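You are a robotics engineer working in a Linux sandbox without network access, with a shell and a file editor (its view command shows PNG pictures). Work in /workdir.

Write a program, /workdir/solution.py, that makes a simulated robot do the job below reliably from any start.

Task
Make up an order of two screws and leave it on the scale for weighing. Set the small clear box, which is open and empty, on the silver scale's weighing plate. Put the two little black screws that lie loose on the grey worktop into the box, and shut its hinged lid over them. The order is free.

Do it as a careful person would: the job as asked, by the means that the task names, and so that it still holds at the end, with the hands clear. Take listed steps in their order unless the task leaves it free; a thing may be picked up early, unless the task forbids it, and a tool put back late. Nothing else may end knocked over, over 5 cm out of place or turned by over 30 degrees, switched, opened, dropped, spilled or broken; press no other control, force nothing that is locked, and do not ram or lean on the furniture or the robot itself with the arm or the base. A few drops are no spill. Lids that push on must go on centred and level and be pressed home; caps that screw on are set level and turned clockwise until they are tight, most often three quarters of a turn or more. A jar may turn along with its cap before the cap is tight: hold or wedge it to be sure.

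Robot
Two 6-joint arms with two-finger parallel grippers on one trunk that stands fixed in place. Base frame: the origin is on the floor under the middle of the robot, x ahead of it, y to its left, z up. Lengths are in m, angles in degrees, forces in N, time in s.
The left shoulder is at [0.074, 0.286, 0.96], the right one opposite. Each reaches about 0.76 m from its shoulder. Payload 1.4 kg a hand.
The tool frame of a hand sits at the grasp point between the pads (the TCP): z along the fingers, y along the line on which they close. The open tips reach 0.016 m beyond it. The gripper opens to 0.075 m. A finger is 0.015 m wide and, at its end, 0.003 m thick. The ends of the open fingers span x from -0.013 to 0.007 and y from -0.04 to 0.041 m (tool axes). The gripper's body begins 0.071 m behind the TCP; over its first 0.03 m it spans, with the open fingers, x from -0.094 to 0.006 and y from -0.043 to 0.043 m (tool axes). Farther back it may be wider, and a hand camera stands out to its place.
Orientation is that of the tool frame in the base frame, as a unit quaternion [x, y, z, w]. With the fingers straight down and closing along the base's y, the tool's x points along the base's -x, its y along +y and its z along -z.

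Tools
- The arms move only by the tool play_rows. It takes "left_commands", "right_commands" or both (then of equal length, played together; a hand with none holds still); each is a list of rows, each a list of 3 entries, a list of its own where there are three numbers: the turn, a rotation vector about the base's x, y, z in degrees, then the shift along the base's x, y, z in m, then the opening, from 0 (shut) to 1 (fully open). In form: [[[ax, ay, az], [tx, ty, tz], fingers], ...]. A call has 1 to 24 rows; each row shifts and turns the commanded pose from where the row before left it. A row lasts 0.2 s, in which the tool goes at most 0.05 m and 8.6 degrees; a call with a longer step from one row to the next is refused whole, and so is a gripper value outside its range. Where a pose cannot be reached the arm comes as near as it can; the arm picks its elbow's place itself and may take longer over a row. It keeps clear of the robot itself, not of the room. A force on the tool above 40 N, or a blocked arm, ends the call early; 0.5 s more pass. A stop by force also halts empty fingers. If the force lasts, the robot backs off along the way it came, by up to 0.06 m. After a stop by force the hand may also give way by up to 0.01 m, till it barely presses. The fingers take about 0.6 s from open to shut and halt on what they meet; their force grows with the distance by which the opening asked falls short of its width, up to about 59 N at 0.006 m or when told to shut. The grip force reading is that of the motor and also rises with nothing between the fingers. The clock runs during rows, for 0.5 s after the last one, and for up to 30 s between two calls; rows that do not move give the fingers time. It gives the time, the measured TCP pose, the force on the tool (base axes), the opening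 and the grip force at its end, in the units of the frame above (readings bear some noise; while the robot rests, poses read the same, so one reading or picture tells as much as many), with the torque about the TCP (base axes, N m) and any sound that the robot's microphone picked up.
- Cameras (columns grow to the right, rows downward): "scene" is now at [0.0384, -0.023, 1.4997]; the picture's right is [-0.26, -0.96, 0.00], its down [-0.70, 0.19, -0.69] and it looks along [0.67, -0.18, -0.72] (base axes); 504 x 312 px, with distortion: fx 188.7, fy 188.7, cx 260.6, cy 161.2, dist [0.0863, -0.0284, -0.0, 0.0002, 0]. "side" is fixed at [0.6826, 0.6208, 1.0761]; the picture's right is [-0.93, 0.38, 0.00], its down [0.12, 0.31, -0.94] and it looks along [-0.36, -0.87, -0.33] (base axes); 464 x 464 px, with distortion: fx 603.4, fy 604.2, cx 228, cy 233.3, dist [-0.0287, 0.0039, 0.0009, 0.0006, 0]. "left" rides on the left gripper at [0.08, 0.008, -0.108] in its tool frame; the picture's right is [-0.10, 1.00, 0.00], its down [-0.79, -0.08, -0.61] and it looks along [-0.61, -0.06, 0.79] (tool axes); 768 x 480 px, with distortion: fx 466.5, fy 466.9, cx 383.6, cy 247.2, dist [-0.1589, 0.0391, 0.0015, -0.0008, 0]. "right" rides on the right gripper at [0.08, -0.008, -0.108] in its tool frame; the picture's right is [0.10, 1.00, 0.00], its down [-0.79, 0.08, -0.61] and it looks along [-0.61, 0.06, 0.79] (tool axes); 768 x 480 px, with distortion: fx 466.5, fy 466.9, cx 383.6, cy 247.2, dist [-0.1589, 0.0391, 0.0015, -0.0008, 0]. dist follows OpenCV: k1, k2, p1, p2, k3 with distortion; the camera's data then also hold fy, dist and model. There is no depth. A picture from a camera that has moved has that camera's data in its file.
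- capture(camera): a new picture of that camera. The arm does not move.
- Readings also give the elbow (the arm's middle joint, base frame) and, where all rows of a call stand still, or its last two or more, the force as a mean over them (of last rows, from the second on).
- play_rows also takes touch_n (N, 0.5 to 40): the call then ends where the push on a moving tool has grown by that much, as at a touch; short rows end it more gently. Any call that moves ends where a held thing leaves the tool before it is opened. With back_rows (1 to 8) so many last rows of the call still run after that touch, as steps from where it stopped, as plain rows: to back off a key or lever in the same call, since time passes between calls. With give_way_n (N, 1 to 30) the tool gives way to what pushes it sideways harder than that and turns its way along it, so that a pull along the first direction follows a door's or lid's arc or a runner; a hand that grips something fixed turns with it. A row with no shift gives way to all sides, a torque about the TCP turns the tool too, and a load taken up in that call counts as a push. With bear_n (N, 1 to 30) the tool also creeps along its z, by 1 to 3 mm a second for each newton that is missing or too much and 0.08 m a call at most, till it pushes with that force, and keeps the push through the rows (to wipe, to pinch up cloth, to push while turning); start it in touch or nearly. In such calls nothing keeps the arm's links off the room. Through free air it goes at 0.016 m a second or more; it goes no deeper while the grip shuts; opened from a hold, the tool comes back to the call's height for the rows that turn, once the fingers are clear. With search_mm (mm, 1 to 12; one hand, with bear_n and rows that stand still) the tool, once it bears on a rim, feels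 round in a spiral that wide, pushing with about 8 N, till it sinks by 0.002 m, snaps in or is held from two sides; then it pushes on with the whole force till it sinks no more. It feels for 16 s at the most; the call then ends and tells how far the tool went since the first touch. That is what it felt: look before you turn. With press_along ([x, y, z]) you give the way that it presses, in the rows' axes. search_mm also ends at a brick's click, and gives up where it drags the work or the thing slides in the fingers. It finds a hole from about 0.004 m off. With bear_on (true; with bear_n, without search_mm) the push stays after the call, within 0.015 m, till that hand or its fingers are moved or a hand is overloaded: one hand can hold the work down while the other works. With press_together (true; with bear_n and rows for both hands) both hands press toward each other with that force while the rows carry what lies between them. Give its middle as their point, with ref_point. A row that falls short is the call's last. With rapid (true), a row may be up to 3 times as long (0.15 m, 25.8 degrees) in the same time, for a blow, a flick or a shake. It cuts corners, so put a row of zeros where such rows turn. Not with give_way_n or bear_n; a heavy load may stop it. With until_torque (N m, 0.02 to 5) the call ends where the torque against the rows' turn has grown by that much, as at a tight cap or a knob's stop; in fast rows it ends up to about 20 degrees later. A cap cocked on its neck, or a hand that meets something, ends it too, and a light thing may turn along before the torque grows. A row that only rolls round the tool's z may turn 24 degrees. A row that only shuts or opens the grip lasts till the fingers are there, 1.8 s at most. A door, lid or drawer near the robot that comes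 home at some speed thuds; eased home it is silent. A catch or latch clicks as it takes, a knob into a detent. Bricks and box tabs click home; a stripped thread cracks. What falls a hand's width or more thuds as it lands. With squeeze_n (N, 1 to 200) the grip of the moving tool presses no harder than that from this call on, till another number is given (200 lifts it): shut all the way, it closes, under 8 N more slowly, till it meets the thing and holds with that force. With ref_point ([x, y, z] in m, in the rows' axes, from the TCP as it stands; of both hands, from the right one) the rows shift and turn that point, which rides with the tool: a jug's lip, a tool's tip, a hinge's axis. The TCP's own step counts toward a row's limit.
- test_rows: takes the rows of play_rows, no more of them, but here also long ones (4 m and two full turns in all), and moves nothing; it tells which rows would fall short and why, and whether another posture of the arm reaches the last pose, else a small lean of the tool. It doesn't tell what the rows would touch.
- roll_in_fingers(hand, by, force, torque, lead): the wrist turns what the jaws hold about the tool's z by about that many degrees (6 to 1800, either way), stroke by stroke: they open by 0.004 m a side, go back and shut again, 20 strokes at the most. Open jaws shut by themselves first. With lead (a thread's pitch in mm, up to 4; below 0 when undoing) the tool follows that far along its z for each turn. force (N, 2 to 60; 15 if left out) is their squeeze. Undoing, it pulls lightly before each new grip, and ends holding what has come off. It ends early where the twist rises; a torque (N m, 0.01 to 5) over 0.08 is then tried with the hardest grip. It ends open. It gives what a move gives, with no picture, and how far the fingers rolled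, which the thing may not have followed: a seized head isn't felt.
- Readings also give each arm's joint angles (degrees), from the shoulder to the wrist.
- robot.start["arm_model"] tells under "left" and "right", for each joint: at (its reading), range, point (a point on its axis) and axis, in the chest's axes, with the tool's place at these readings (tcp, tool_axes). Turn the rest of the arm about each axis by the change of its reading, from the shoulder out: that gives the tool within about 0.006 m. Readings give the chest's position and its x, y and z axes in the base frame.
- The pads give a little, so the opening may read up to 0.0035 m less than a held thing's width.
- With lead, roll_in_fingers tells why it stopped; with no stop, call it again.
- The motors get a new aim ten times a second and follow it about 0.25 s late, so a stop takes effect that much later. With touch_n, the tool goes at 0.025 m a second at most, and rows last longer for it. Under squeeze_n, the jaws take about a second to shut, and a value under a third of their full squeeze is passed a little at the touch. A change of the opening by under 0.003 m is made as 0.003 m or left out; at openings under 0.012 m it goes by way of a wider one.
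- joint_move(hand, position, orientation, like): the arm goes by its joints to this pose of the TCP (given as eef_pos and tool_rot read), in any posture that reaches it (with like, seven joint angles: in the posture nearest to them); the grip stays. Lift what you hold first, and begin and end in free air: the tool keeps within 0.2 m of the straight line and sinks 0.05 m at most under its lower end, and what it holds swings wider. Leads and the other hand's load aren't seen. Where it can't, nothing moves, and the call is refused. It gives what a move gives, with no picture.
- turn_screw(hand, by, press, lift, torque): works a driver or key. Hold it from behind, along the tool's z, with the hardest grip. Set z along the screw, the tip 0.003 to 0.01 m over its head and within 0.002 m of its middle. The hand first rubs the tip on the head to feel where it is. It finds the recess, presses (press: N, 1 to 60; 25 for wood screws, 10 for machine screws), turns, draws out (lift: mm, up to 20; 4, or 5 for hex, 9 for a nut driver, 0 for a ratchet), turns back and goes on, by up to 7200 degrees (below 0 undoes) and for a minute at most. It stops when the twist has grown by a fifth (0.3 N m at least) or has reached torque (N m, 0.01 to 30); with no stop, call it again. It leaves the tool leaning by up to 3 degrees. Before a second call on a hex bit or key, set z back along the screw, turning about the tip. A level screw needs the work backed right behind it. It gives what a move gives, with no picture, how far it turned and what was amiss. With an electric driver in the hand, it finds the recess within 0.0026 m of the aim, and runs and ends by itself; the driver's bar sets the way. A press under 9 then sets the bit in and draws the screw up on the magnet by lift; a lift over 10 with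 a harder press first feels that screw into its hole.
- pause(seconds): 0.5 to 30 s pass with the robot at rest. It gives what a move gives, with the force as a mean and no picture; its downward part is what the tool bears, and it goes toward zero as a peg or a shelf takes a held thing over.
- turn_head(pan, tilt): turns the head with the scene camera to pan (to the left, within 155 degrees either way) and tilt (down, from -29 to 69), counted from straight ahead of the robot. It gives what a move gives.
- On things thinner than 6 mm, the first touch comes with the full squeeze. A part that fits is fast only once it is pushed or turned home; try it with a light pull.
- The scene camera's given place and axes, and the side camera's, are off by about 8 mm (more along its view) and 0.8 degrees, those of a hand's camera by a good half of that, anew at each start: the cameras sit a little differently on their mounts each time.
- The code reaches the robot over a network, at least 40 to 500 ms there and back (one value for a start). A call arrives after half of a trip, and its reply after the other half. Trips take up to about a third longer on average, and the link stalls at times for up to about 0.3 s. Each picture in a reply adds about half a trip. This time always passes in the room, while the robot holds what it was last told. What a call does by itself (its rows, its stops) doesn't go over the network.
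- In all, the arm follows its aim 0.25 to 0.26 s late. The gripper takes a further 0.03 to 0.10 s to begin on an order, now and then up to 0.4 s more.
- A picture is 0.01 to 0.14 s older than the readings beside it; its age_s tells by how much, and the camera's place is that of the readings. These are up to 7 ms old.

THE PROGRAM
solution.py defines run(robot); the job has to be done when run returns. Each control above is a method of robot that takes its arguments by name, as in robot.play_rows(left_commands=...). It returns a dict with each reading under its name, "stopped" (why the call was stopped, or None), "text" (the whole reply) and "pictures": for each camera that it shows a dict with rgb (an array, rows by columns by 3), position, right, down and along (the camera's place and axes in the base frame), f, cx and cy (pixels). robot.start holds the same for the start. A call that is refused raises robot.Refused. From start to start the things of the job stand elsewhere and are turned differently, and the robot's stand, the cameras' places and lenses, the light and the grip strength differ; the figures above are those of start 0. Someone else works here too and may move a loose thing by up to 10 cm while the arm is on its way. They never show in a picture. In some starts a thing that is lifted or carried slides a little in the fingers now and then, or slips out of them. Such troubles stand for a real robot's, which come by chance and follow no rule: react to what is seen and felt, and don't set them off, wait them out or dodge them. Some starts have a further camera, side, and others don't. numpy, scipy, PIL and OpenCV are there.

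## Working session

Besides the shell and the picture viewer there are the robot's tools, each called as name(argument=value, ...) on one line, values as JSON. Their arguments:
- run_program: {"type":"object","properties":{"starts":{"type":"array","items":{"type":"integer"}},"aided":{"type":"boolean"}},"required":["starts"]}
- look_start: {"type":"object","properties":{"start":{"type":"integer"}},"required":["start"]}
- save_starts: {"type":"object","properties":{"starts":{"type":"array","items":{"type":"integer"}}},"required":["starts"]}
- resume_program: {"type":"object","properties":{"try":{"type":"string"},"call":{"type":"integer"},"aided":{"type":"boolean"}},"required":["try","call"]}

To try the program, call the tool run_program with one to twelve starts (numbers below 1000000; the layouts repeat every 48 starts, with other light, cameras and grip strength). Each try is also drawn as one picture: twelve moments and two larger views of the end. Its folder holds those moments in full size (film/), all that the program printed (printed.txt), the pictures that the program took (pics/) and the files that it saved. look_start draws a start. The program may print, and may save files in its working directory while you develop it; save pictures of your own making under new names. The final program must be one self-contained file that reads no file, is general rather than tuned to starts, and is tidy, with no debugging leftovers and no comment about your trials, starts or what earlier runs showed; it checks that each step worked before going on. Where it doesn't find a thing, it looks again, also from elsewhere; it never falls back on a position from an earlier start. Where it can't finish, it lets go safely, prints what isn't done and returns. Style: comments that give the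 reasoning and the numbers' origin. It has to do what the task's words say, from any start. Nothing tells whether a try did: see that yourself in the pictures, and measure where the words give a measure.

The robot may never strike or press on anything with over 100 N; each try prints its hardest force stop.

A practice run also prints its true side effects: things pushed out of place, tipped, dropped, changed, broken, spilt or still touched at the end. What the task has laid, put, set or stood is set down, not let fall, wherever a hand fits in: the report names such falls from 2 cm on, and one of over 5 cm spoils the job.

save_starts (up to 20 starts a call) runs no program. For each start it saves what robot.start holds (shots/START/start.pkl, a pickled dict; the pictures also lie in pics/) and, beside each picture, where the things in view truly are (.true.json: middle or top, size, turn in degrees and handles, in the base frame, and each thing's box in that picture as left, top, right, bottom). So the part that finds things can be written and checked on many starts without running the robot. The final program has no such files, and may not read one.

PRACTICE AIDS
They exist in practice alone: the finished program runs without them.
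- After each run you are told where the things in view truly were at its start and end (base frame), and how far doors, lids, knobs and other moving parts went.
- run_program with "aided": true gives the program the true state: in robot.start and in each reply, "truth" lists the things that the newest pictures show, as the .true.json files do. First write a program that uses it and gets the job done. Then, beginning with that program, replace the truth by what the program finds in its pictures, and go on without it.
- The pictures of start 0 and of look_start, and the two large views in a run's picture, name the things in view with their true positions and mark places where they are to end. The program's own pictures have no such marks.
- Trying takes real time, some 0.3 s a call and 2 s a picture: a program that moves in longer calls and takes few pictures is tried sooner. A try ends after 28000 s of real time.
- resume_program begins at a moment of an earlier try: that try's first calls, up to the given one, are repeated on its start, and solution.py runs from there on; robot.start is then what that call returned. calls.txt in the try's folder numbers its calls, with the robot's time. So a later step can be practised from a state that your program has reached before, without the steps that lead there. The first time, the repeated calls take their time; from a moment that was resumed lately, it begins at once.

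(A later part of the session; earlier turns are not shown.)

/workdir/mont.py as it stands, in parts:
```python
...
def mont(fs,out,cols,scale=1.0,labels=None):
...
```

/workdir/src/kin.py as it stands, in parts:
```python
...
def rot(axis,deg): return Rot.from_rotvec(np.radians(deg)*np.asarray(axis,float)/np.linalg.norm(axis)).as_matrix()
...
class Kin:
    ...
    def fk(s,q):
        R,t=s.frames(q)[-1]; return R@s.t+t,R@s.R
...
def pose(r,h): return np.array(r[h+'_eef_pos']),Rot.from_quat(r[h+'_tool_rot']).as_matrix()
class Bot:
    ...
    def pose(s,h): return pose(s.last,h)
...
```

View /workdir/v/a.png

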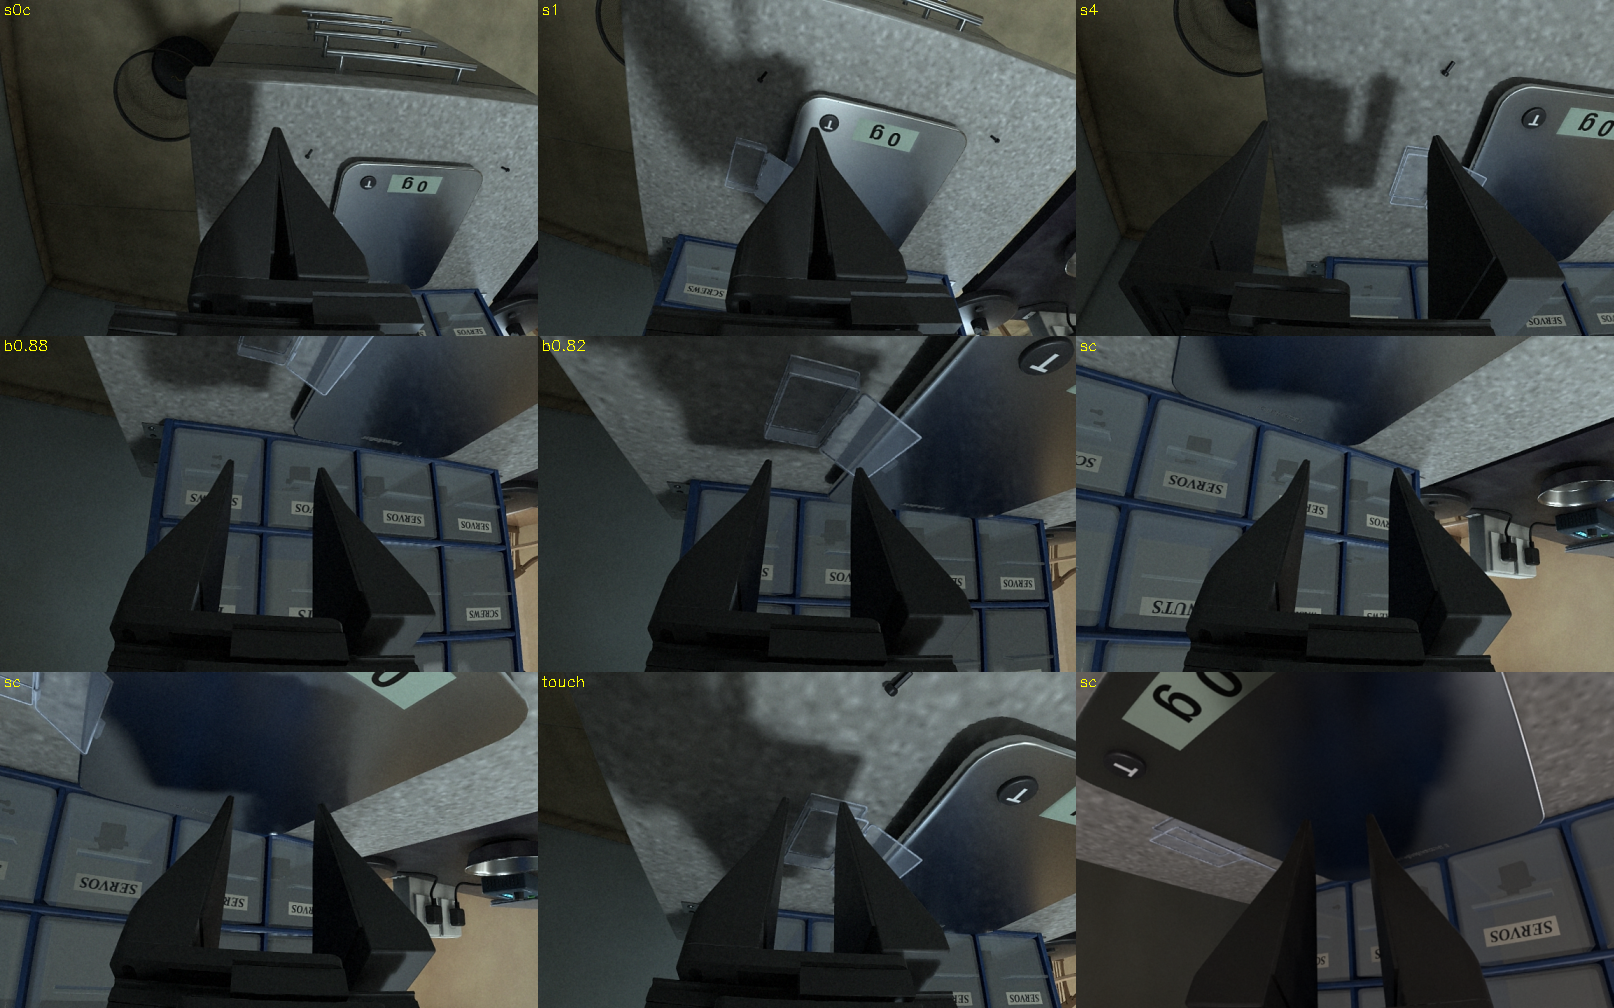

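```bash
cd /workdir; cat > src/reg.py <<'E'
import numpy as np, cv2
from scipy.spatial.transform import Rotation as Rot
from scipy.optimize import least_squares
TOP=0.78
GRID=0.001
X0,X1,Y0,Y1=0.24,0.84,-0.40,0.42
GX,GY=np.meshgrid(np.arange(X0,X1,GRID),np.arange(Y0,Y1,GRID))
def blur(a,s): return cv2.GaussianBlur(a,(0,0),s)
class View:
    def __init__(s,pic,tcp,R,gap):
        s.rgb=pic['rgb']; s.K=np.array([[pic['f'],0,pic['cx']],[0,pic['fy'],pic['cy']],[0,0,1.]]); s.dist=np.array(pic['dist'],float)
        s.R0=Rot.from_matrix(np.array([pic['right'],pic['down'],pic['along']]).T).as_matrix(); s.c0=np.array(pic['position'],float)
        s.R,s.c=s.R0.copy(),s.c0.copy(); s.tcp,s.tool,s.gap=tcp,R,gap
        s.mR=R.T@s.R0; s.mc=R.T@(s.c0-tcp)
        s.grey=np.log(s.rgb.astype(np.float32).mean(2)+8)
        s.free=s.hand_mask()
    def pix(s,c):
        z=np.maximum(c[...,2],1e-4); x=np.clip(c[...,0]/z,-1.6,1.6); y=np.clip(c[...,1]/z,-1.6,1.6)
        k1,k2,p1,p2,k3=s.dist; r=x*x+y*y; d=1+r*(k1+r*(k2+r*k3))
        return np.stack([s.K[0,0]*(x*d+2*p1*x*y+p2*(r+2*x*x))+s.K[0,2],s.K[1,1]*(y*d+p1*(r+2*y*y)+2*p2*x*y)+s.K[1,2]],-1)
    def project(s,X): return s.pix((X-s.c)@s.R)
    def rays(s,uv):
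        n=cv2.undistortPointsIter(np.asarray(uv,float).reshape(-1,1,2),s.K,s.dist,None,None,(3,30,1e-8))[:,0]
        return np.c_[n,np.ones(len(n))]
    def hand_mask(s):
        m=np.full(s.rgb.shape[:2],255,np.uint8); g=s.gap/2
        parts=[[(x,k*(g+y),z) for x,y,z in [(0.008,0,0.016),(0.008,0.004,0.016),(-0.006,0,0.016),(-0.006,0.004,0.016),(0.008,0.027,-0.05),(0.008,0.027,-0.066),(0.008,0,-0.066),(-0.08,0,-0.06),(-0.08,0.027,-0.06)]] for k in(-1,1)]
        parts.append([(x,y,z) for x in(0.008,-0.05) for y in(-0.06,0.06) for z in(-0.056,-0.09)])
        for p in parts:
            cv2.fillConvexPoly(m,cv2.convexHull(s.pix((np.array(p)-s.mc)@s.mR).astype(np.int32)),0)
        return cv2.erode(m,np.ones((41,41),np.uint8))
    def ortho(s):
        P=np.stack([GX,GY,np.full_like(GX,TOP)],-1); uv=s.project(P).astype(np.float32)
        ok=cv2.remap(s.free,uv[...,0],uv[...,1],cv2.INTER_NEAREST)>0
        d=P-s.c; dist=np.linalg.norm(d,axis=-1)
        foot=dist**2/(s.c[2]-TOP)/s.K[0,0]
        ok&=foot<0.003
        a=cv2.remap(blur(s.grey,0.7),uv[...,0],uv[...,1],cv2.INTER_LINEAR); b=cv2.remap(blur(s.grey,2.0),uv[...,0],uv[...,1],cv2.INTER_LINEAR)
        w=np.clip((0.0006-dist/s.K[0,0])/0.0003,0,1).astype(np.float32)
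        s.flat=a*(1-w)+b*w
        m=ok.astype(np.float32)
        g=blur(s.flat*m,0.7)/(blur(m,0.7)+1e-6)-blur(s.flat*m,2.5)/(blur(m,2.5)+1e-6)
        g*=m
        s.tex=(g/(np.sqrt(blur(g*g,4))+0.005)).astype(np.float32); s.ok=ok
        s.warp=(s.R.copy(),s.c.copy())
    def unwarp(s,ij):
        P=np.c_[X0+ij[:,0]*GRID,Y0+ij[:,1]*GRID,np.full(len(ij),TOP)]
        c=(P-s.warp[1])@s.warp[0]; return c/c[:,2:]
def on_plane(R,c,rays,z=TOP):
    d=rays@R.T; return c+d*((z-c[2])/np.minimum(d[:,2],-1e-3))[:,None]
def match(a,b,reach,half=12,step=12):
    inner=cv2.erode(a.ok.astype(np.uint8),np.ones((2*half+1,)*2,np.uint8))>0
    near=cv2.dilate(b.ok.astype(np.uint8),np.ones((reach,reach),np.uint8))>0
    pad=reach+half; B=cv2.copyMakeBorder(b.tex,pad,pad,pad,pad,cv2.BORDER_CONSTANT)
    out=[]
    for i,j in np.argwhere((inner&near)[::step,::step])*step:
        if min(i,j)<half or i+half>=GX.shape[0] or j+half>=GX.shape[1]: continue
        t=a.tex[i-half:i+half+1,j-half:j+half+1]
        sc=cv2.matchTemplate(B[i:i+2*pad+1,j:j+2*pad+1],t,cv2.TM_CCOEFF_NORMED)
        _,m,_,(u,v)=cv2.minMaxLoc(sc)
        if m<0.45 or min(u,v)<1 or max(u,v)>2*reach-1: continue
        cu,cv=2*m-sc[v,u-1]-sc[v,u+1],2*m-sc[v-1,u]-sc[v+1,u]
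        rest=sc.copy(); rest[max(v-3,0):v+4,max(u-3,0):u+4]=0
        if rest.max()>0.8*m or min(cu,cv)<1e-3: continue
        out.append([j,i,j+u-reach+(sc[v,u+1]-sc[v,u-1])/cu/2,i+v-reach+(sc[v+1,u]-sc[v-1,u])/cv/2])
    if len(out)<8: return None
    out=np.array(out); H,keep=cv2.findHomography(out[:,:2],out[:,2:],cv2.RANSAC,1.2)
    if H is None or keep.sum()<8: return None
    out=out[keep[:,0]>0]
    return a.unwarp(out[:,:2]),b.unwarp(out[:,2:])
def adjust(views,links):
    idx={id(v):k for k,v in enumerate(views)}
    def poses(x): return [(Rot.from_rotvec(p[:3]).as_matrix()@v.R0,v.c0+p[3:]) for v,p in zip(views,x.reshape(-1,6))]
    def res(x):
        P=poses(x); r=[(x.reshape(-1,6)/([0.07]*3+[0.01]*3)).ravel()]
        for a,b,ra,rb in links:
            (Ra,ca),(Rb,cb)=P[idx[id(a)]],P[idx[id(b)]]
            q=(on_plane(Ra,ca,ra)-cb)@Rb; r.append(((q[:,:2]/q[:,2:]-rb[:,:2])*400).ravel()/2)
            q=(on_plane(Rb,cb,rb)-ca)@Ra; r.append(((q[:,:2]/q[:,2:]-ra[:,:2])*400).ravel()/2)
        return np.concatenate(r)
    x=np.concatenate([np.r_[Rot.from_matrix(v.R@v.R0.T).as_rotvec(),v.c-v.c0] for v in views])
    o=least_squares(res,x,loss='soft_l1',x_scale=np.tile([1]*3+[0.2]*3,len(views)),max_nfev=30)
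    for v,(R,c) in zip(views,poses(o.x)): v.R,v.c=R,c
    return np.sqrt(np.mean((2*o.fun[6*len(views):])**2))
E
cat > t3.py <<'E'
import sys,time; sys.path.insert(0,'src')
from kin import *; from reg import *; from mont import *
np.set_printoptions(precision=1,suppress=True,linewidth=200)
run=sys.argv[1]
L=pickle.load(open(f'runs/{run}/log.pkl','rb'))
V=[View(e['pic'],*pose(e['read'],e['cam']),e['read'][e['cam']+'_finger_gap']) for e in L]
for reach in (45,10,5):
    t=time.time()
    for v in V: v.ortho()
    links=[];cnt=np.zeros(len(V),int)
    for i,a in enumerate(V):
        for j in (0,2,5,15,17,18):
            if j==i or (i in(0,2,5,15,17,18) and j>i): continue
            m=match(a,V[j],reach,step=16)
            if m: links.append((a,V[j],*m)); cnt[i]+=len(m[0]); cnt[j]+=len(m[0])
    t1=time.time()
    print(reach,len(links),cnt,adjust(V,links),t1-t,time.time()-t1)
for e,v,c in zip(L,V,cnt):
    Rt=v.R@v.mR.T; tt=v.c-Rt@v.mc
    print(e['cam'],e['tag'],c,'rot',Rot.from_matrix(v.R@v.R0.T).as_rotvec(degrees=True),'cam',(v.c-v.c0)*1000,'tcp',(tt-v.tcp)*1000)
pickle.dump([(v.R,v.c,c) for v,c in zip(V,cnt)],open(f'runs/{run}/poses.pkl','wb'))
for v in V:v.ortho()
mont([np.dstack([np.clip(V[i].tex*60+128,0,255).astype(np.uint8)]*3) for i in (0,2,5,8,13,17)],'v/a.png',3,0.8)
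E
python3 t3.py 006_start8
```

```text
45 80 [1254  483 1674  879  864  667   45   79   80  171  104  144   96   86  104 1021  563 1452  502  113   49] 0.6870080333383235 3.161465644836426 8.483467102050781
10 91 [1714  614 2099 1170 1142 1091  102  144  174  281  217  229  170  169  166 1401  629 1776  687  264  179] 0.37362301747907023 4.262428283691406 3.5560364723205566
5 89 [1711  630 2143 1195 1160 1102   90  142  174  281  212  229  181  178  176 1435  660 1827  668  263  179] 0.33272717454274797 3.536561965942383 2.2721481323242188
right s0 1711 rot [-0.6 -2.3 -0.5] cam [ 1.7 -3.4  1.2] tcp [ 6.2 -5.2  4.1]
right s0c 630 rot [-0.5 -2.2 -0.5] cam [ 2.1 -3.5  1.1] tcp [ 6.5 -5.2  3.8]
right s1 2143 rot [-0.3 -2.  -0.8] cam [-1.3 -1.7  1.8] tcp [ 2.7 -3.3  4.5]
right s2 1195 rot [-0.2 -2.  -0.9] cam [-2.6 -1.8  1.5] tcp [ 1.5 -3.3  4.2]
right s3 1160 rot [-0.1 -2.  -0.9] cam [-2.4 -1.6  1.5] tcp [ 1.8 -3.1  4.1]
right s4 1102 rot [-0.4 -1.8 -0.7] cam [2.5 0.  2.7] tcp [ 5.6 -1.7  5.4]
right b0.88 90 rot [ 1.3 -1.1 -0.9] cam [-0.7 -0.1  4.5] tcp [ 0.5 -1.1  7.5]
right b0.84 142 rot [ 1.2 -1.2 -0.8] cam [-0.8  0.1  4.3] tcp [ 0.5 -0.8  7.6]
right b0.82 174 rot [ 1.2 -1.2 -0.8] cam [-1.   0.6  4.4] tcp [ 0.3 -0.2  7.6]
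right sc 281 rot [ 1.2 -0.8 -0.9] cam [-5.2  0.1  3.4] tcp [-3.5 -0.7  6.3]
right sc 212 rot [ 1.1 -0.8 -0.9] cam [-4.6 -0.1  3.5] tcp [-3.  -1.   6.3]
right t0 229 rot [ 0.6 -1.4 -0.7] cam [0.3 1.  2.8] tcp [2.4 0.4 5.9]
right t1 181 rot [ 0.6 -1.5 -0.7] cam [-0.   0.5  4. ] tcp [ 2.2 -0.   7.1]
right touch 178 rot [ 0.6 -1.5 -0.7] cam [0.1 0.3 3.6] tcp [ 2.4 -0.2  6.8]
right up 176 rot [ 0.5 -1.5 -0.7] cam [0.3 0.8 3.4] tcp [2.5 0.1 6.3]
left s0 1435 rot [0.2 1.3 1.7] cam [-0.3 -0.6 -8.8] tcp [ -2.6   1.9 -10.4]
left s0c 660 rot [0.3 1.3 1.7] cam [-0.2 -1.2 -8.1] tcp [-2.6  1.5 -9.7]
left s1 1827 rot [0.4 1.5 1.7] cam [ 1.5  1.  -8.2] tcp [ -0.8   4.  -10.4]
left s4 668 rot [-0.2  1.6  1.5] cam [-3.   0.7 -8.1] tcp [ -5.6   2.7 -10.5]
left sc 263 rot [1.1 1.7 1.2] cam [  8.1   4.2 -10. ] tcp [  7.9   7.4 -14.4]
left sc 179 rot [1.  1.7 1. ] cam [  7.9   5.1 -10.5] tcp [  7.5   8.  -14.7]
```

```bash
cd /workdir; python3 t3.py 006_start21 | head -3 | cut -c1-200; python3 t3.py 006_start43 | head -3| cut -c1-200; cat > t4.py <<'E'
import sys,time; sys.path.insert(0,'src')
from kin import *; from reg import *
np.set_printoptions(precision=2,suppress=True,linewidth=200)
for n in (8,21,43):
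    run=f'006_start{n}'
    L=pickle.load(open(f'runs/{run}/log.pkl','rb')); P=pickle.load(open(f'runs/{run}/poses.pkl','rb'))
    s=pickle.load(open(f'shots/{n}/start.pkl','rb'))
    K={h:Kin(s['arm_model'][h],np.array([0,0,0.96])) for h in('left','right')}
    V=[View(e['pic'],*pose(e['read'],e['cam']),0) for e in L]
    Q=[np.array(e['read'][e['cam']+'_joint angles'])[[0,1,3,4,5,6]] for e in L]
    use=[i for i in range(len(L)) if P[i][2]>50]
    def res(x,show=False):
        g=x[:4]; r=[]
        G=rot([0,0,1],g[2]); o=np.array([0.5,0,0.78])
        for i in use:
            e,v,q=L[i],V[i],Q[i]; k=K[e['cam']]; p=x[4:16] if e['cam']=='left' else x[16:28]
            t0,R0=k.fk(q); t1,R1=k.fk(q+p[:6]); D=R1@R0.T
            c=t1+D@(v.c0-t0)+R1@p[6:9]*1e-3; R=D@v.R0@Rot.from_rotvec(p[9:12],degrees=True).as_matrix()
            cm=G@(P[i][1]-o)*(1+g[3]/100)+o+np.r_[g[:2],0]*1e-3; Rm=G@P[i][0]
            d=np.r_[(cm-c)*1000,Rot.from_matrix(Rm@R.T).as_rotvec(degrees=True)]
            if show: print(e['cam'],e['tag'],d,(v.tcp-t0)*1000)
            r.append(d/[0.3,0.3,0.3,0.1,0.1,0.1])
        r.append(x[4:]/np.tile([1,1,1,3,3,3,3,3,3,0.5,0.5,0.5],2))
        return np.concatenate(r)
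    o=least_squares(res,np.zeros(28)); print(n,o.x[:4],'\nL',o.x[4:16],'\nR',o.x[16:]); 
    if n==8: res(o.x,True)
    else: print(np.abs(o.fun[:-24].reshape(-1,6)*[0.3,0.3,0.3,0.1,0.1,0.1]).max(0),np.std(o.fun[:-24].reshape(-1,6)*[0.3,0.3,0.3,0.1,0.1,0.1],axis=0))
E
python3 t4.py
```

```text
45 83 [ 812  248 1068  583  579  559   59   66   59   93   15  159  108  110  111  533  419 1236  430  222  153] 0.5943385326128734 3.4331836700439453 9.261083602905273
10 94 [1028  297 1389  717  691  796  118  117  116  154   93  226  159  161  154  799  507 1391  632  287  204] 0.5950240589802669 4.035694122314453 2.1096067428588867
5 94 [1074  340 1418  741  715  816  112  111  116  153   96  222  161  163  161  818  527 1443  649  301  215] 0.4866465689235427 3.388181447982788 2.7470223903656006
45 89 [1242  505 1493  772  765  513  134  116   89  250  155  176   54   48   49 1156  540 1394  522  226  135] 0.7439022515102679 3.693892002105713 11.146969556808472
10 94 [1780  626 1988 1029 1010  865  266  239  193  379  267  285  125  116  118 1614  651 1801  742  326  200] 0.4504021710347066 5.379812240600586 4.7927329540252686
5 93 [1817  628 2012 1032 1018  858  263  249  193  372  268  288  139  117  128 1616  656 1827  739  333  203] 0.3389433179122855 3.9630556106567383 2.2646095752716064
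8 [-2.44 12.77 -0.14  0.33] 
L [-1.83 -0.08  0.6   1.51  0.97 -0.57  2.2   1.96  9.59 -0.29 -0.99 -0.89] 
R [ 1.65 -0.01 -0.39 -0.33  2.4   2.44 -0.26 -0.51 -3.93 -0.47  1.09  0.92]
right s0 [-0.39  0.15  0.03 -0.01 -0.28  0.15] [-0.17 -0.21  0.09]
right s0c [-0.02  0.11 -0.15  0.08 -0.24  0.11] [-0.25  0.07 -0.03]
right s1 [-0.14  0.02  0.1  -0.15 -0.05 -0.1 ] [-0.39 -0.33 -0.27]
right s2 [-0.23  0.07 -0.17 -0.2  -0.03 -0.15] [0.07 0.19 0.29]
right s3 [-0.05  0.28 -0.34 -0.16 -0.11 -0.2 ] [-0.24  0.47 -0.19]
right s4 [ 0.22  0.85  0.33 -0.04  0.03  0.1 ] [0.01 0.19 0.16]
right b0.88 [ 0.31 -0.9   0.81  0.13  0.26 -0.09] [ 0.34 -0.12  0.1 ]
right b0.84 [ 0.08 -0.79  0.55  0.08  0.15 -0.04] [ 0.35 -0.43  0.29]
right b0.82 [-0.18 -0.33  0.65  0.06  0.19  0.01] [-0.44  0.43  0.01]
right sc [ 0.13  0.08 -0.76 -0.06 -0.1  -0.14] [ 0.5  -0.29  0.65]
right sc [ 0.38 -0.3  -0.73 -0.13 -0.05 -0.12] [0.14 0.02 0.43]
right t0 [ 0.37  0.62 -0.56  0.12  0.06  0.17] [0.04 0.52 0.13]
right t1 [-0.37  0.05  0.5   0.13  0.02  0.19] [ 0.01 -0.14 -0.24]
right touch [-0.17 -0.14  0.08  0.18 -0.03  0.15] [-0.07 -0.17  0.01]
right up [ 0.01  0.37 -0.08  0.05  0.07  0.16] [0.   0.47 0.43]
left s0 [ 0.04  0.7  -0.45 -0.04 -0.1   0.2 ] [ 0.03 -0.23  0.17]
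left s0c [ 0.23  0.    0.25  0.08 -0.05  0.2 ] [ 0.01 -0.25  0.22]
left s1 [-0.35 -0.69  0.17  0.05  0.01  0.18] [0.02 0.14 0.12]
left s4 [-0.3  -0.13  0.3  -0.16 -0.11  0.04] [-0.32  0.03  0.1 ]
left sc [ 0.02 -0.41  0.21  0.22  0.02 -0.17] [ 0.14 -0.08 -0.35]
left sc [ 0.39  0.4  -0.47  0.19  0.02 -0.35] [-0.19 -0.13  0.26]
21 [-2.39 -0.44  1.61  3.8 ] 
L [-0.17 -0.4   0.09  1.57  1.94 -0.75  9.8   0.22 -9.08  0.3  -0.94 -0.53] 
R [ 0.1   1.   -1.3   3.63  0.68 -3.34  0.82 -1.62 -1.91 -1.63  1.17  1.08]
[2.38 2.97 2.89 0.22 0.51 1.09] [1.01 1.02 0.92 0.11 0.2  0.27]
43 [-6.85 21.64  1.45 -0.15] 
L [-2.42 -0.18 -0.11  3.12  3.54  0.21 11.04 -8.31 -3.9  -1.43 -1.25 -0.33] 
R [ 2.83  0.19 -0.31 -2.57  3.18  2.23  0.33  1.12 -5.3  -0.06  0.53  0.4 ]
[0.91 0.86 0.54 0.26 0.25 0.24] [0.43 0.49 0.24 0.13 0.1  0.16]
```

```bash
cd /workdir; cat > t5.py <<'E'
import sys,time; sys.path.insert(0,'src')
from kin import *; from reg import *; from mont import *
ims=[]
for n,ii in ((8,(2,5,18)),(43,(2,5,18))):
    L=pickle.load(open(f'runs/006_start{n}/log.pkl','rb'))
    for i in ii:
        e=L[i]; v=View(e['pic'],*pose(e['read'],e['cam']),e['read'][e['cam']+'_finger_gap'])
        for k in ((-1,1) if v.gap>0.01 else (0,)):
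            P=np.array([[0.006,k*v.gap/2,0.016],[0.006,k*(v.gap/2+0.003),0.016],[-0.005,k*v.gap/2,0.016],[0.006,k*v.gap/2,0.0]])
            uv=v.pix((P-v.mc)@v.mR); u0,v0=(uv[0]-[30,25]).astype(int)
            im=(255*(v.rgb[v0:v0+80,u0:u0+60,::-1]/255.)**0.6).astype(np.uint8); im=cv2.resize(im,None,fx=5,fy=5,interpolation=cv2.INTER_CUBIC)
            for p,c in zip(uv,[(0,0,255),(0,255,0),(255,0,0),(0,255,255)]): cv2.circle(im,tuple(((p-[u0,v0]+0.5)*5).astype(int)),3,c,-1)
            ims.append(im)
        print(e['cam'],v.mc,Rot.from_matrix(v.mR).as_rotvec(degrees=True))
mont(ims,'v/a.png',5)
E
python3 t5.py
```

```text
right [ 0.07941353 -0.00658422 -0.10758494] [-30.44960382 -27.71271743  81.10672434]
right [ 0.07978057 -0.00708046 -0.10757001] [-30.53544413 -27.68908658  81.15298711]
left [ 0.0795021   0.00847398 -0.10740641] [-28.53981751 -31.50290046  91.69512193]
right [ 0.07850532 -0.00770268 -0.10778276] [-30.37267002 -27.68577743  81.24535346]
right [ 0.07899271 -0.0073831  -0.10740364] [-30.37807045 -27.79890891  81.15432727]
left [ 0.07891099  0.00875044 -0.10766493] [-28.3541395  -31.41278262  91.69094885]
```

View /workdir/v/a.png

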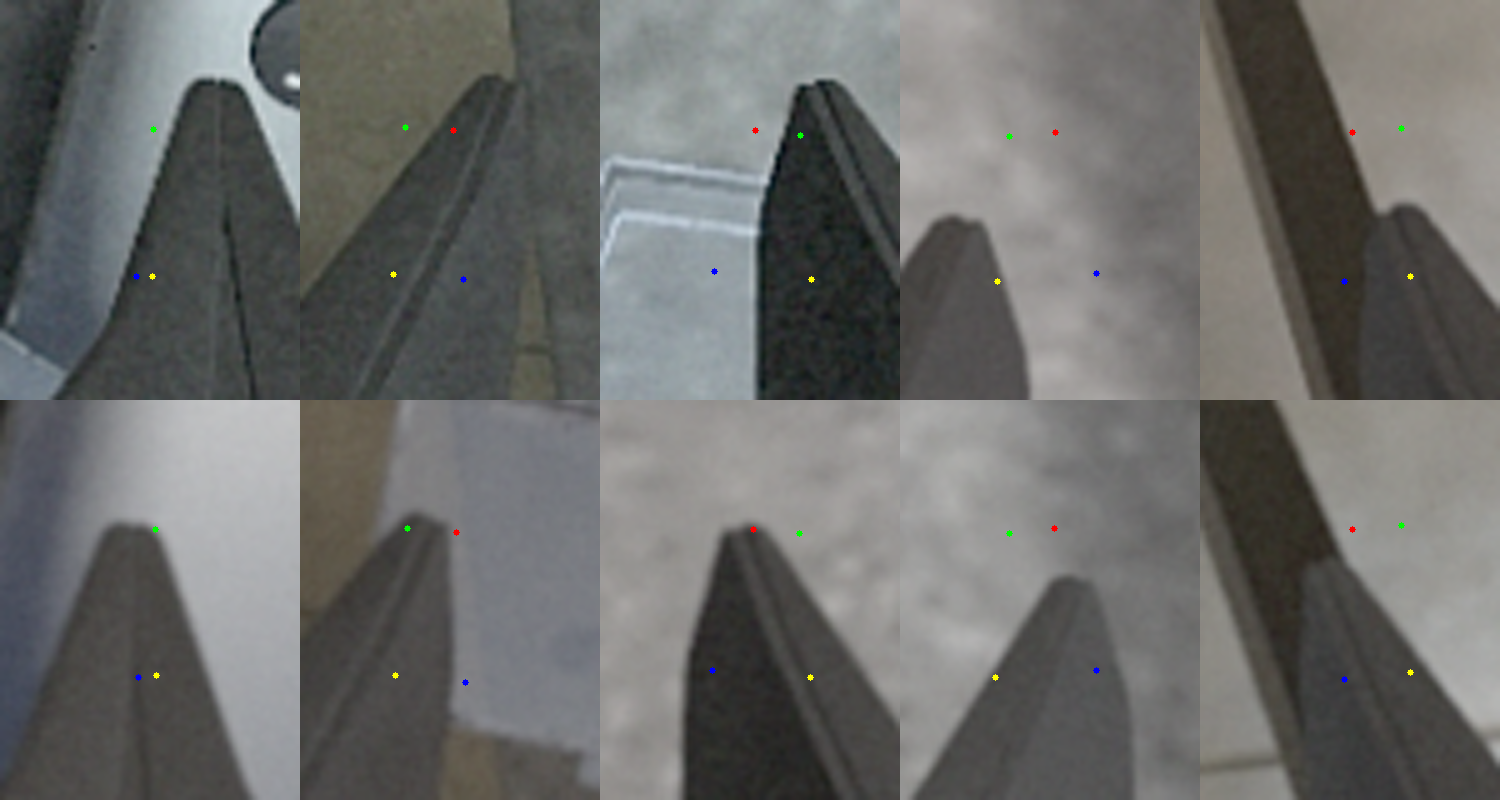

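```bash
cd /workdir; cat > t6.py <<'E'
import sys,time; sys.path.insert(0,'src')
from kin import *; from reg import *; from mont import *
from scipy.ndimage import map_coordinates
from scipy.optimize import minimize
np.set_printoptions(precision=2,suppress=True,linewidth=200)
V=[]
for n in range(48):
    s=pickle.load(open(f'shots/{n}/start.pkl','rb'))
    for h in('left','right'): V.append(View(s['pictures'][h],*pose(s,h),s[h+'_finger_gap']))
# outline: (x, y beyond the pad, z), walked from the outer edge over the tip to the inner edge
M=np.array([[6,11,-20],[6,7,-8],[6,4.6,4],[6,2,16],[6,0,16],[-5,0,16],[-15,0,5],[-26,0,-7]])*1e-3
def samples(M,gap):
    P=[];T=[];S=[]
    for k in(-1,1):
        Q=M*[1,k,1]+[0,k*gap/2,0]
        for i in range(len(M)-1):
            for f in np.linspace(0.12,0.88,6): P.append(Q[i]+f*(Q[i+1]-Q[i])); T.append((Q[i+1]-Q[i])*k*0.01); S.append((i,f))
    return np.array(P),np.array(T),S
def setup(v,M):
    P,T,S=samples(M,v.gap); c=(P-v.mc)@v.mR
    d=v.pix(c+T@v.mR)-v.pix(c); N=np.c_[d[:,1],-d[:,0]]; N/=np.linalg.norm(N,axis=1)[:,None]
    return c,-N,S
def fit(v,M,x0=None):
    c,N,S=setup(v,M); g=blur(v.grey,1.0); gx=cv2.Sobel(g,-1,1,0)/8; gy=cv2.Sobel(g,-1,0,1)/8
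    def score(d,order=1):
        uv=v.pix(c+d[...,None,:]); at=[uv[...,1],uv[...,0]]
        e=map_coordinates(gx,at,order=order)*N[:,0]+map_coordinates(gy,at,order=order)*N[:,1]
        return np.tanh(np.where(e>0,e,-0.5*e)/0.06).mean(-1)
    if x0 is None:
        D=np.stack(np.meshgrid(np.arange(-12,12.1,0.5),np.arange(-12,12.1,0.5),np.arange(-10,10.1,2)),-1).reshape(-1,3)*1e-3
        x0=D[np.argmax(score(D,0))]
    o=minimize(lambda d:-score(d*1e-3),x0*1e3,method='Nelder-Mead',options=dict(initial_simplex=x0*1e3+np.r_[np.zeros((1,3)),np.diag([.3,.3,1])],xatol=0.02))
    return o.x*1e-3,-o.fun
X=[None]*len(V)
for it in range(5):
    R=[fit(v,M,x if it>1 else None) for v,x in zip(V,X)]; X=[r[0] for r in R]; sc=np.array([r[1] for r in R])
    Dt=np.array([v.mR@x for v,x in zip(V,X)])*1000
    print('score',np.percentile(sc,[0,10,50,90]),'tool-frame shift mean',np.median(Dt,0),Dt.std(0))
    offs=np.arange(-6,6.1,0.25); E=[]
    for v,x in zip(V,X):
        c,N,S=setup(v,M); uv=v.pix(c+x)[:,None]+offs[:,None]*N[:,None]
        p=map_coordinates(blur(v.grey,0.7),[uv[...,1],uv[...,0]],order=1); e=np.gradient(p,axis=1); E.append(np.tanh(e/0.03))
    E=np.mean(E,0); pk=offs[np.argmax(E,1)]
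    print(pk.reshape(2,-1))
    def res(p):
        M2=M.copy(); M2[:4,1]+=p[:4]*1e-3; M2[5:,0]+=p[4:7]*1e-3
        r=[]
        for v,x in list(zip(V,X))[:2]:
            c,N,S=setup(v,M); c2,_,_=setup(v,M2); r.append(((v.pix(c2+x)-v.pix(c+x))*N).sum(1)-pk)
        return np.concatenate(r+[p*0.05]),M2
    o=least_squares(lambda p:res(p)[0],np.zeros(7),loss='soft_l1',f_scale=0.5); M=res(o.x)[1]; print((M*1000).tolist())
ims=[]
for v,x in list(zip(V,X))[:6]:
    c,N,S=setup(v,M); im=cv2.resize((255*(v.rgb[...,::-1]/255.)**0.6).astype(np.uint8),None,fx=2,fy=2)
    for p in v.pix(c+x): cv2.circle(im,tuple(((p+0.5)*2).astype(int)),1,(0,0,255),-1)
    ims.append(im[330:700,330:1230])
mont(ims,'v/a.png',2,0.85)
E
python3 t6.py | cut -c1-260 | tail -12
```

```text
score [0.68 0.85 0.91 0.99] tool-frame shift mean [ 0.53 -0.21 -0.47] [4.21 2.77 4.2 ]
[[ 0.5   0.25 -0.25 -0.5  -0.75 -0.25  0.5   0.25  0.25  0.25  0.    0.    0.    0.    0.    0.25  0.25  0.25  0.25  0.5   0.5  -0.25 -0.5  -0.5  -2.5  -4.75 -6.    0.25  0.5   0.25  0.    0.
   0.    0.    0.   -0.5  -0.25  0.25  0.5   0.25  0.25  0.  ]
 [ 0.25  0.   -0.25 -0.5  -0.75 -0.5   0.25  0.25  0.    0.25  0.    0.   -0.5  -0.25  0.   -0.25 -0.25 -0.25 -0.25  0.    0.   -0.25 -0.75 -1.    0.25  0.5   0.5   0.5   0.25  0.25  0.    0.
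   0.    0.    0.   -0.25  0.    0.    0.25  0.    0.   -0.25]]
[[6.0, 10.939021303723296, -20.0], [6.0, 6.712553761489643, -8.0], [6.0, 4.749794271646442, 4.0], [6.0, 2.4840541784731585, 16.0], [6.0, 0.0, 16.0], [-5.079545375945831, 0.0, 16.0], [-15.621614764578915, 0.0, 5.0], [-24.150900827064266, 0.0, -7.0]]
score [0.68 0.85 0.91 0.99] tool-frame shift mean [ 0.54 -0.21 -0.42] [4.21 2.76 4.2 ]
[[ 0.5   0.25 -0.25 -0.5  -0.5   0.    0.5   0.5   0.25  0.25  0.    0.    0.    0.    0.    0.25  0.25  0.25  0.25  0.5   0.5  -0.25 -0.5  -0.5  -2.5  -4.75 -6.    0.25  0.5   0.25  0.    0.
   0.    0.    0.   -0.25  0.    0.25  0.5   0.25  0.25 -0.25]
 [ 0.25  0.   -0.25 -0.5  -0.5  -0.25  0.25  0.25  0.    0.    0.   -0.25 -0.5  -0.5   0.   -0.25 -0.25 -0.25 -0.25  0.    0.   -0.25 -0.75 -1.    0.25  0.5   0.5   0.5   0.25  0.25  0.    0.
   0.    0.    0.    0.    0.    0.    0.    0.    0.   -0.5 ]]
[[6.0, 10.91420639402919, -20.0], [6.0, 6.732427228557407, -8.0], [6.0, 4.7276639639023195, 4.0], [6.0, 2.475536366074518, 16.0], [6.0, 0.0, 16.0], [-5.001432583409849, 0.0, 16.0], [-15.737522290048693, 0.0, 5.0], [-24.090326113534257, 0.0, -7.0]]
```

View /workdir/v/a.png

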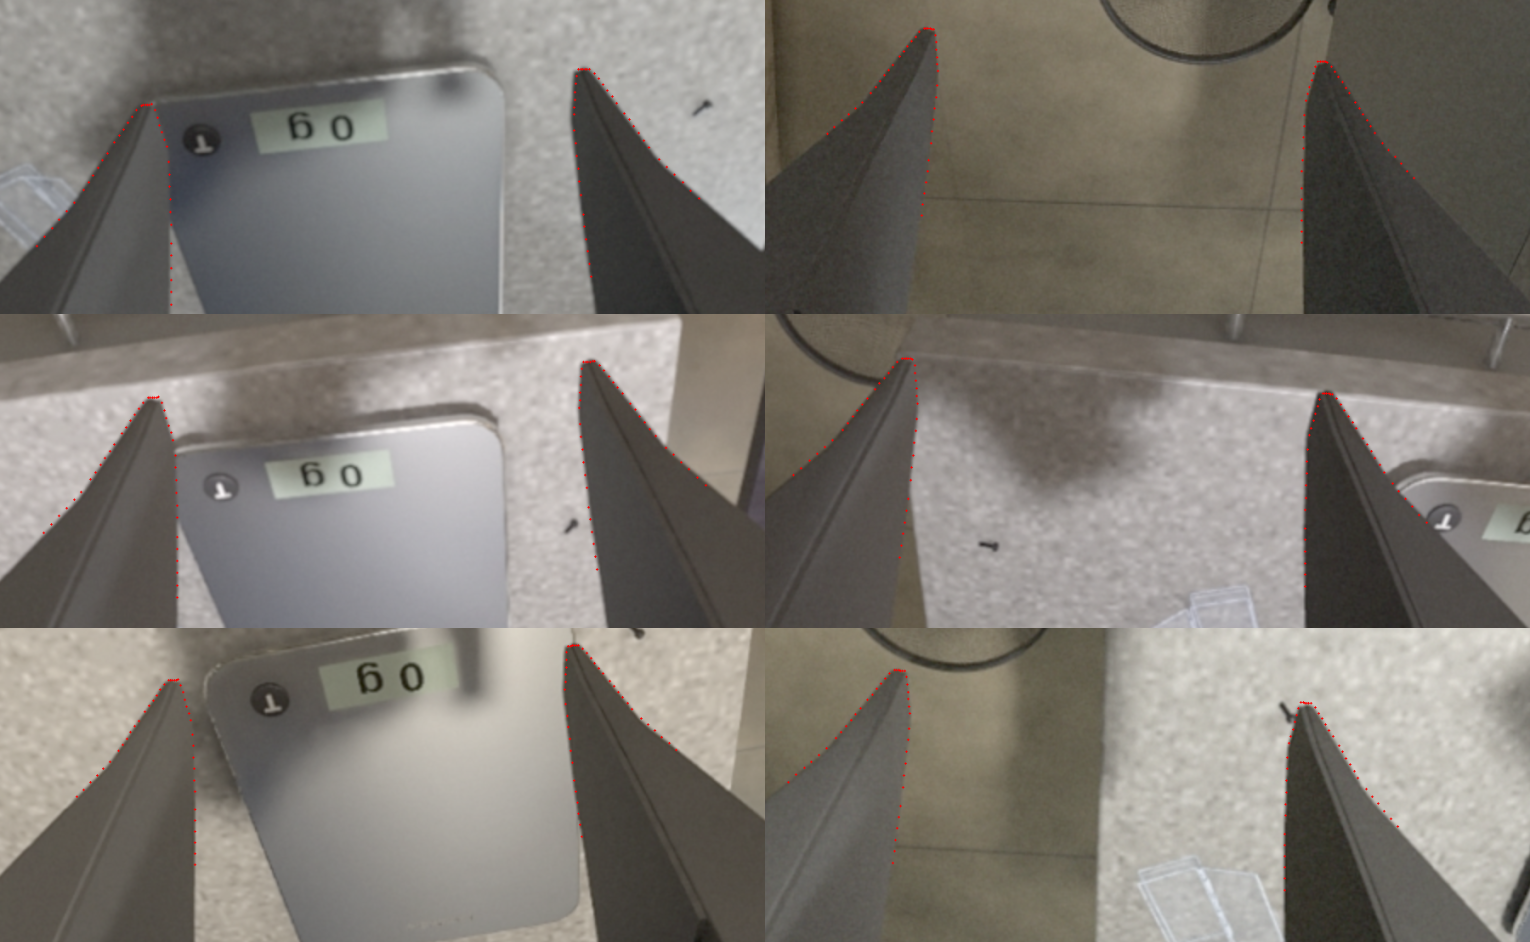

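```bash
cd /workdir; cat > t7.py <<'E'
import sys,time; sys.path.insert(0,'src')
from kin import *; from reg import *; from mont import *
ims=[]
for n,ii in ((8,(2,8)),(21,(5,8)),(43,(5,8))):
    L=pickle.load(open(f'runs/006_start{n}/log.pkl','rb'))
    for i in ii:
        e=L[i]; bs=[t['box'] for t in e['truth'] if t['name'] in('clear screw box','screw box lid') and 'box' in t]
        if not bs: continue
        bs=np.array(bs); c=(bs[:,:2].min(0)+bs[:,2:].max(0))/2; w=int((bs[:,2:].max(0)-bs[:,:2].min(0)).max()*0.55)
        im=cv2.getRectSubPix(e['pic']['rgb'][...,::-1].copy(),(2*w,2*w),tuple(c))
        ims.append(cv2.resize((255*(im/255.)**0.7).astype(np.uint8),(500,500),interpolation=cv2.INTER_CUBIC))
mont(ims,'v/a.png',3)
E
python3 t7.py
```

```text
Traceback (most recent call last):
  File "/workdir/t7.py", line 12, in <module>
    mont(ims,'v/a.png',3)
    ~~~~^^^^^^^^^^^^^^^^^
  File "/workdir/mont.py", line 5, in mont
    h=max(i.shape[0] for i in ims);w=max(i.shape[1] for i in ims)
ValueError: max() iterable argument is empty
```

View /workdir/v/a.png

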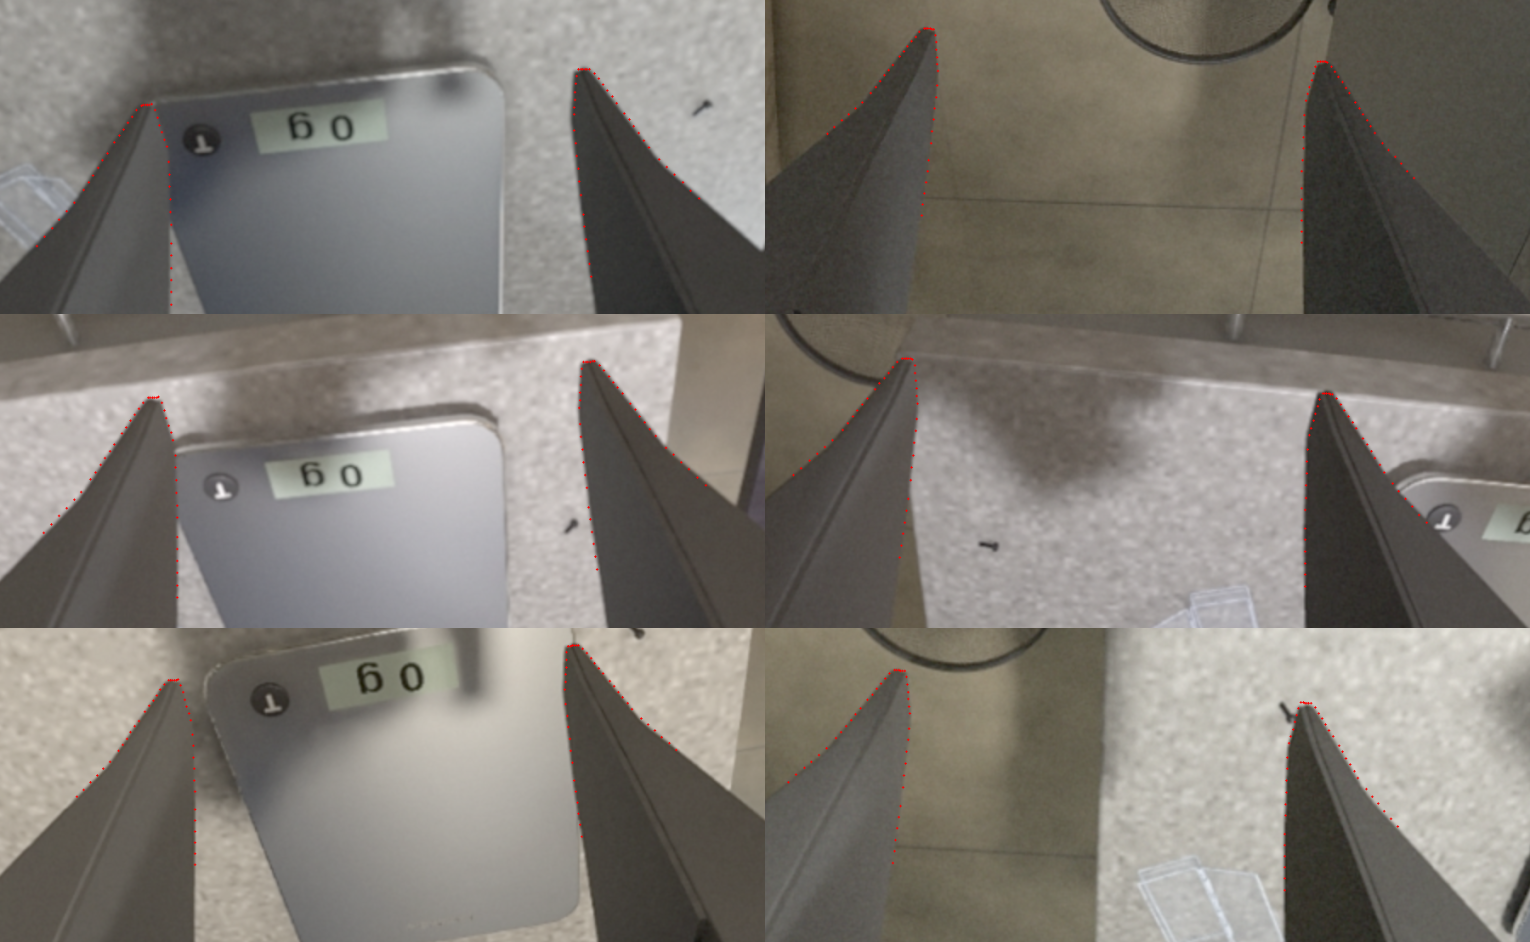

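```bash
cd /workdir; cat > t7.py <<'E'
import sys,time; sys.path.insert(0,'src')
from kin import *; from reg import *; from mont import *
ims=[]
for n,ii,G in ((8,(2,8),(0,-.012,0)),(21,(5,8),(0,0,0)),(43,(5,8),(0,-.02,0))):
    L=pickle.load(open(f'runs/006_start{n}/log.pkl','rb')); P=pickle.load(open(f'runs/006_start{n}/poses.pkl','rb'))
    for i in ii:
        e=L[i]; v=View(e['pic'],*pose(e['read'],e['cam']),0); v.R,v.c=P[i][:2]
        X=np.mean([t['centre'] for t in e['truth'] if t['name'] in('clear screw box','screw box lid')],0)+G
        c=v.project(X); w=int(0.058*466/np.linalg.norm(X-v.c))
        im=cv2.getRectSubPix(e['pic']['rgb'][...,::-1].copy(),(2*w,2*w),tuple(c))
        ims.append(cv2.resize((255*(im/255.)**0.7).astype(np.uint8),(480,480),interpolation=cv2.INTER_CUBIC))
mont(ims,'v/a.png',3)
E
python3 t7.py && echo ok
```

```text
ok
```

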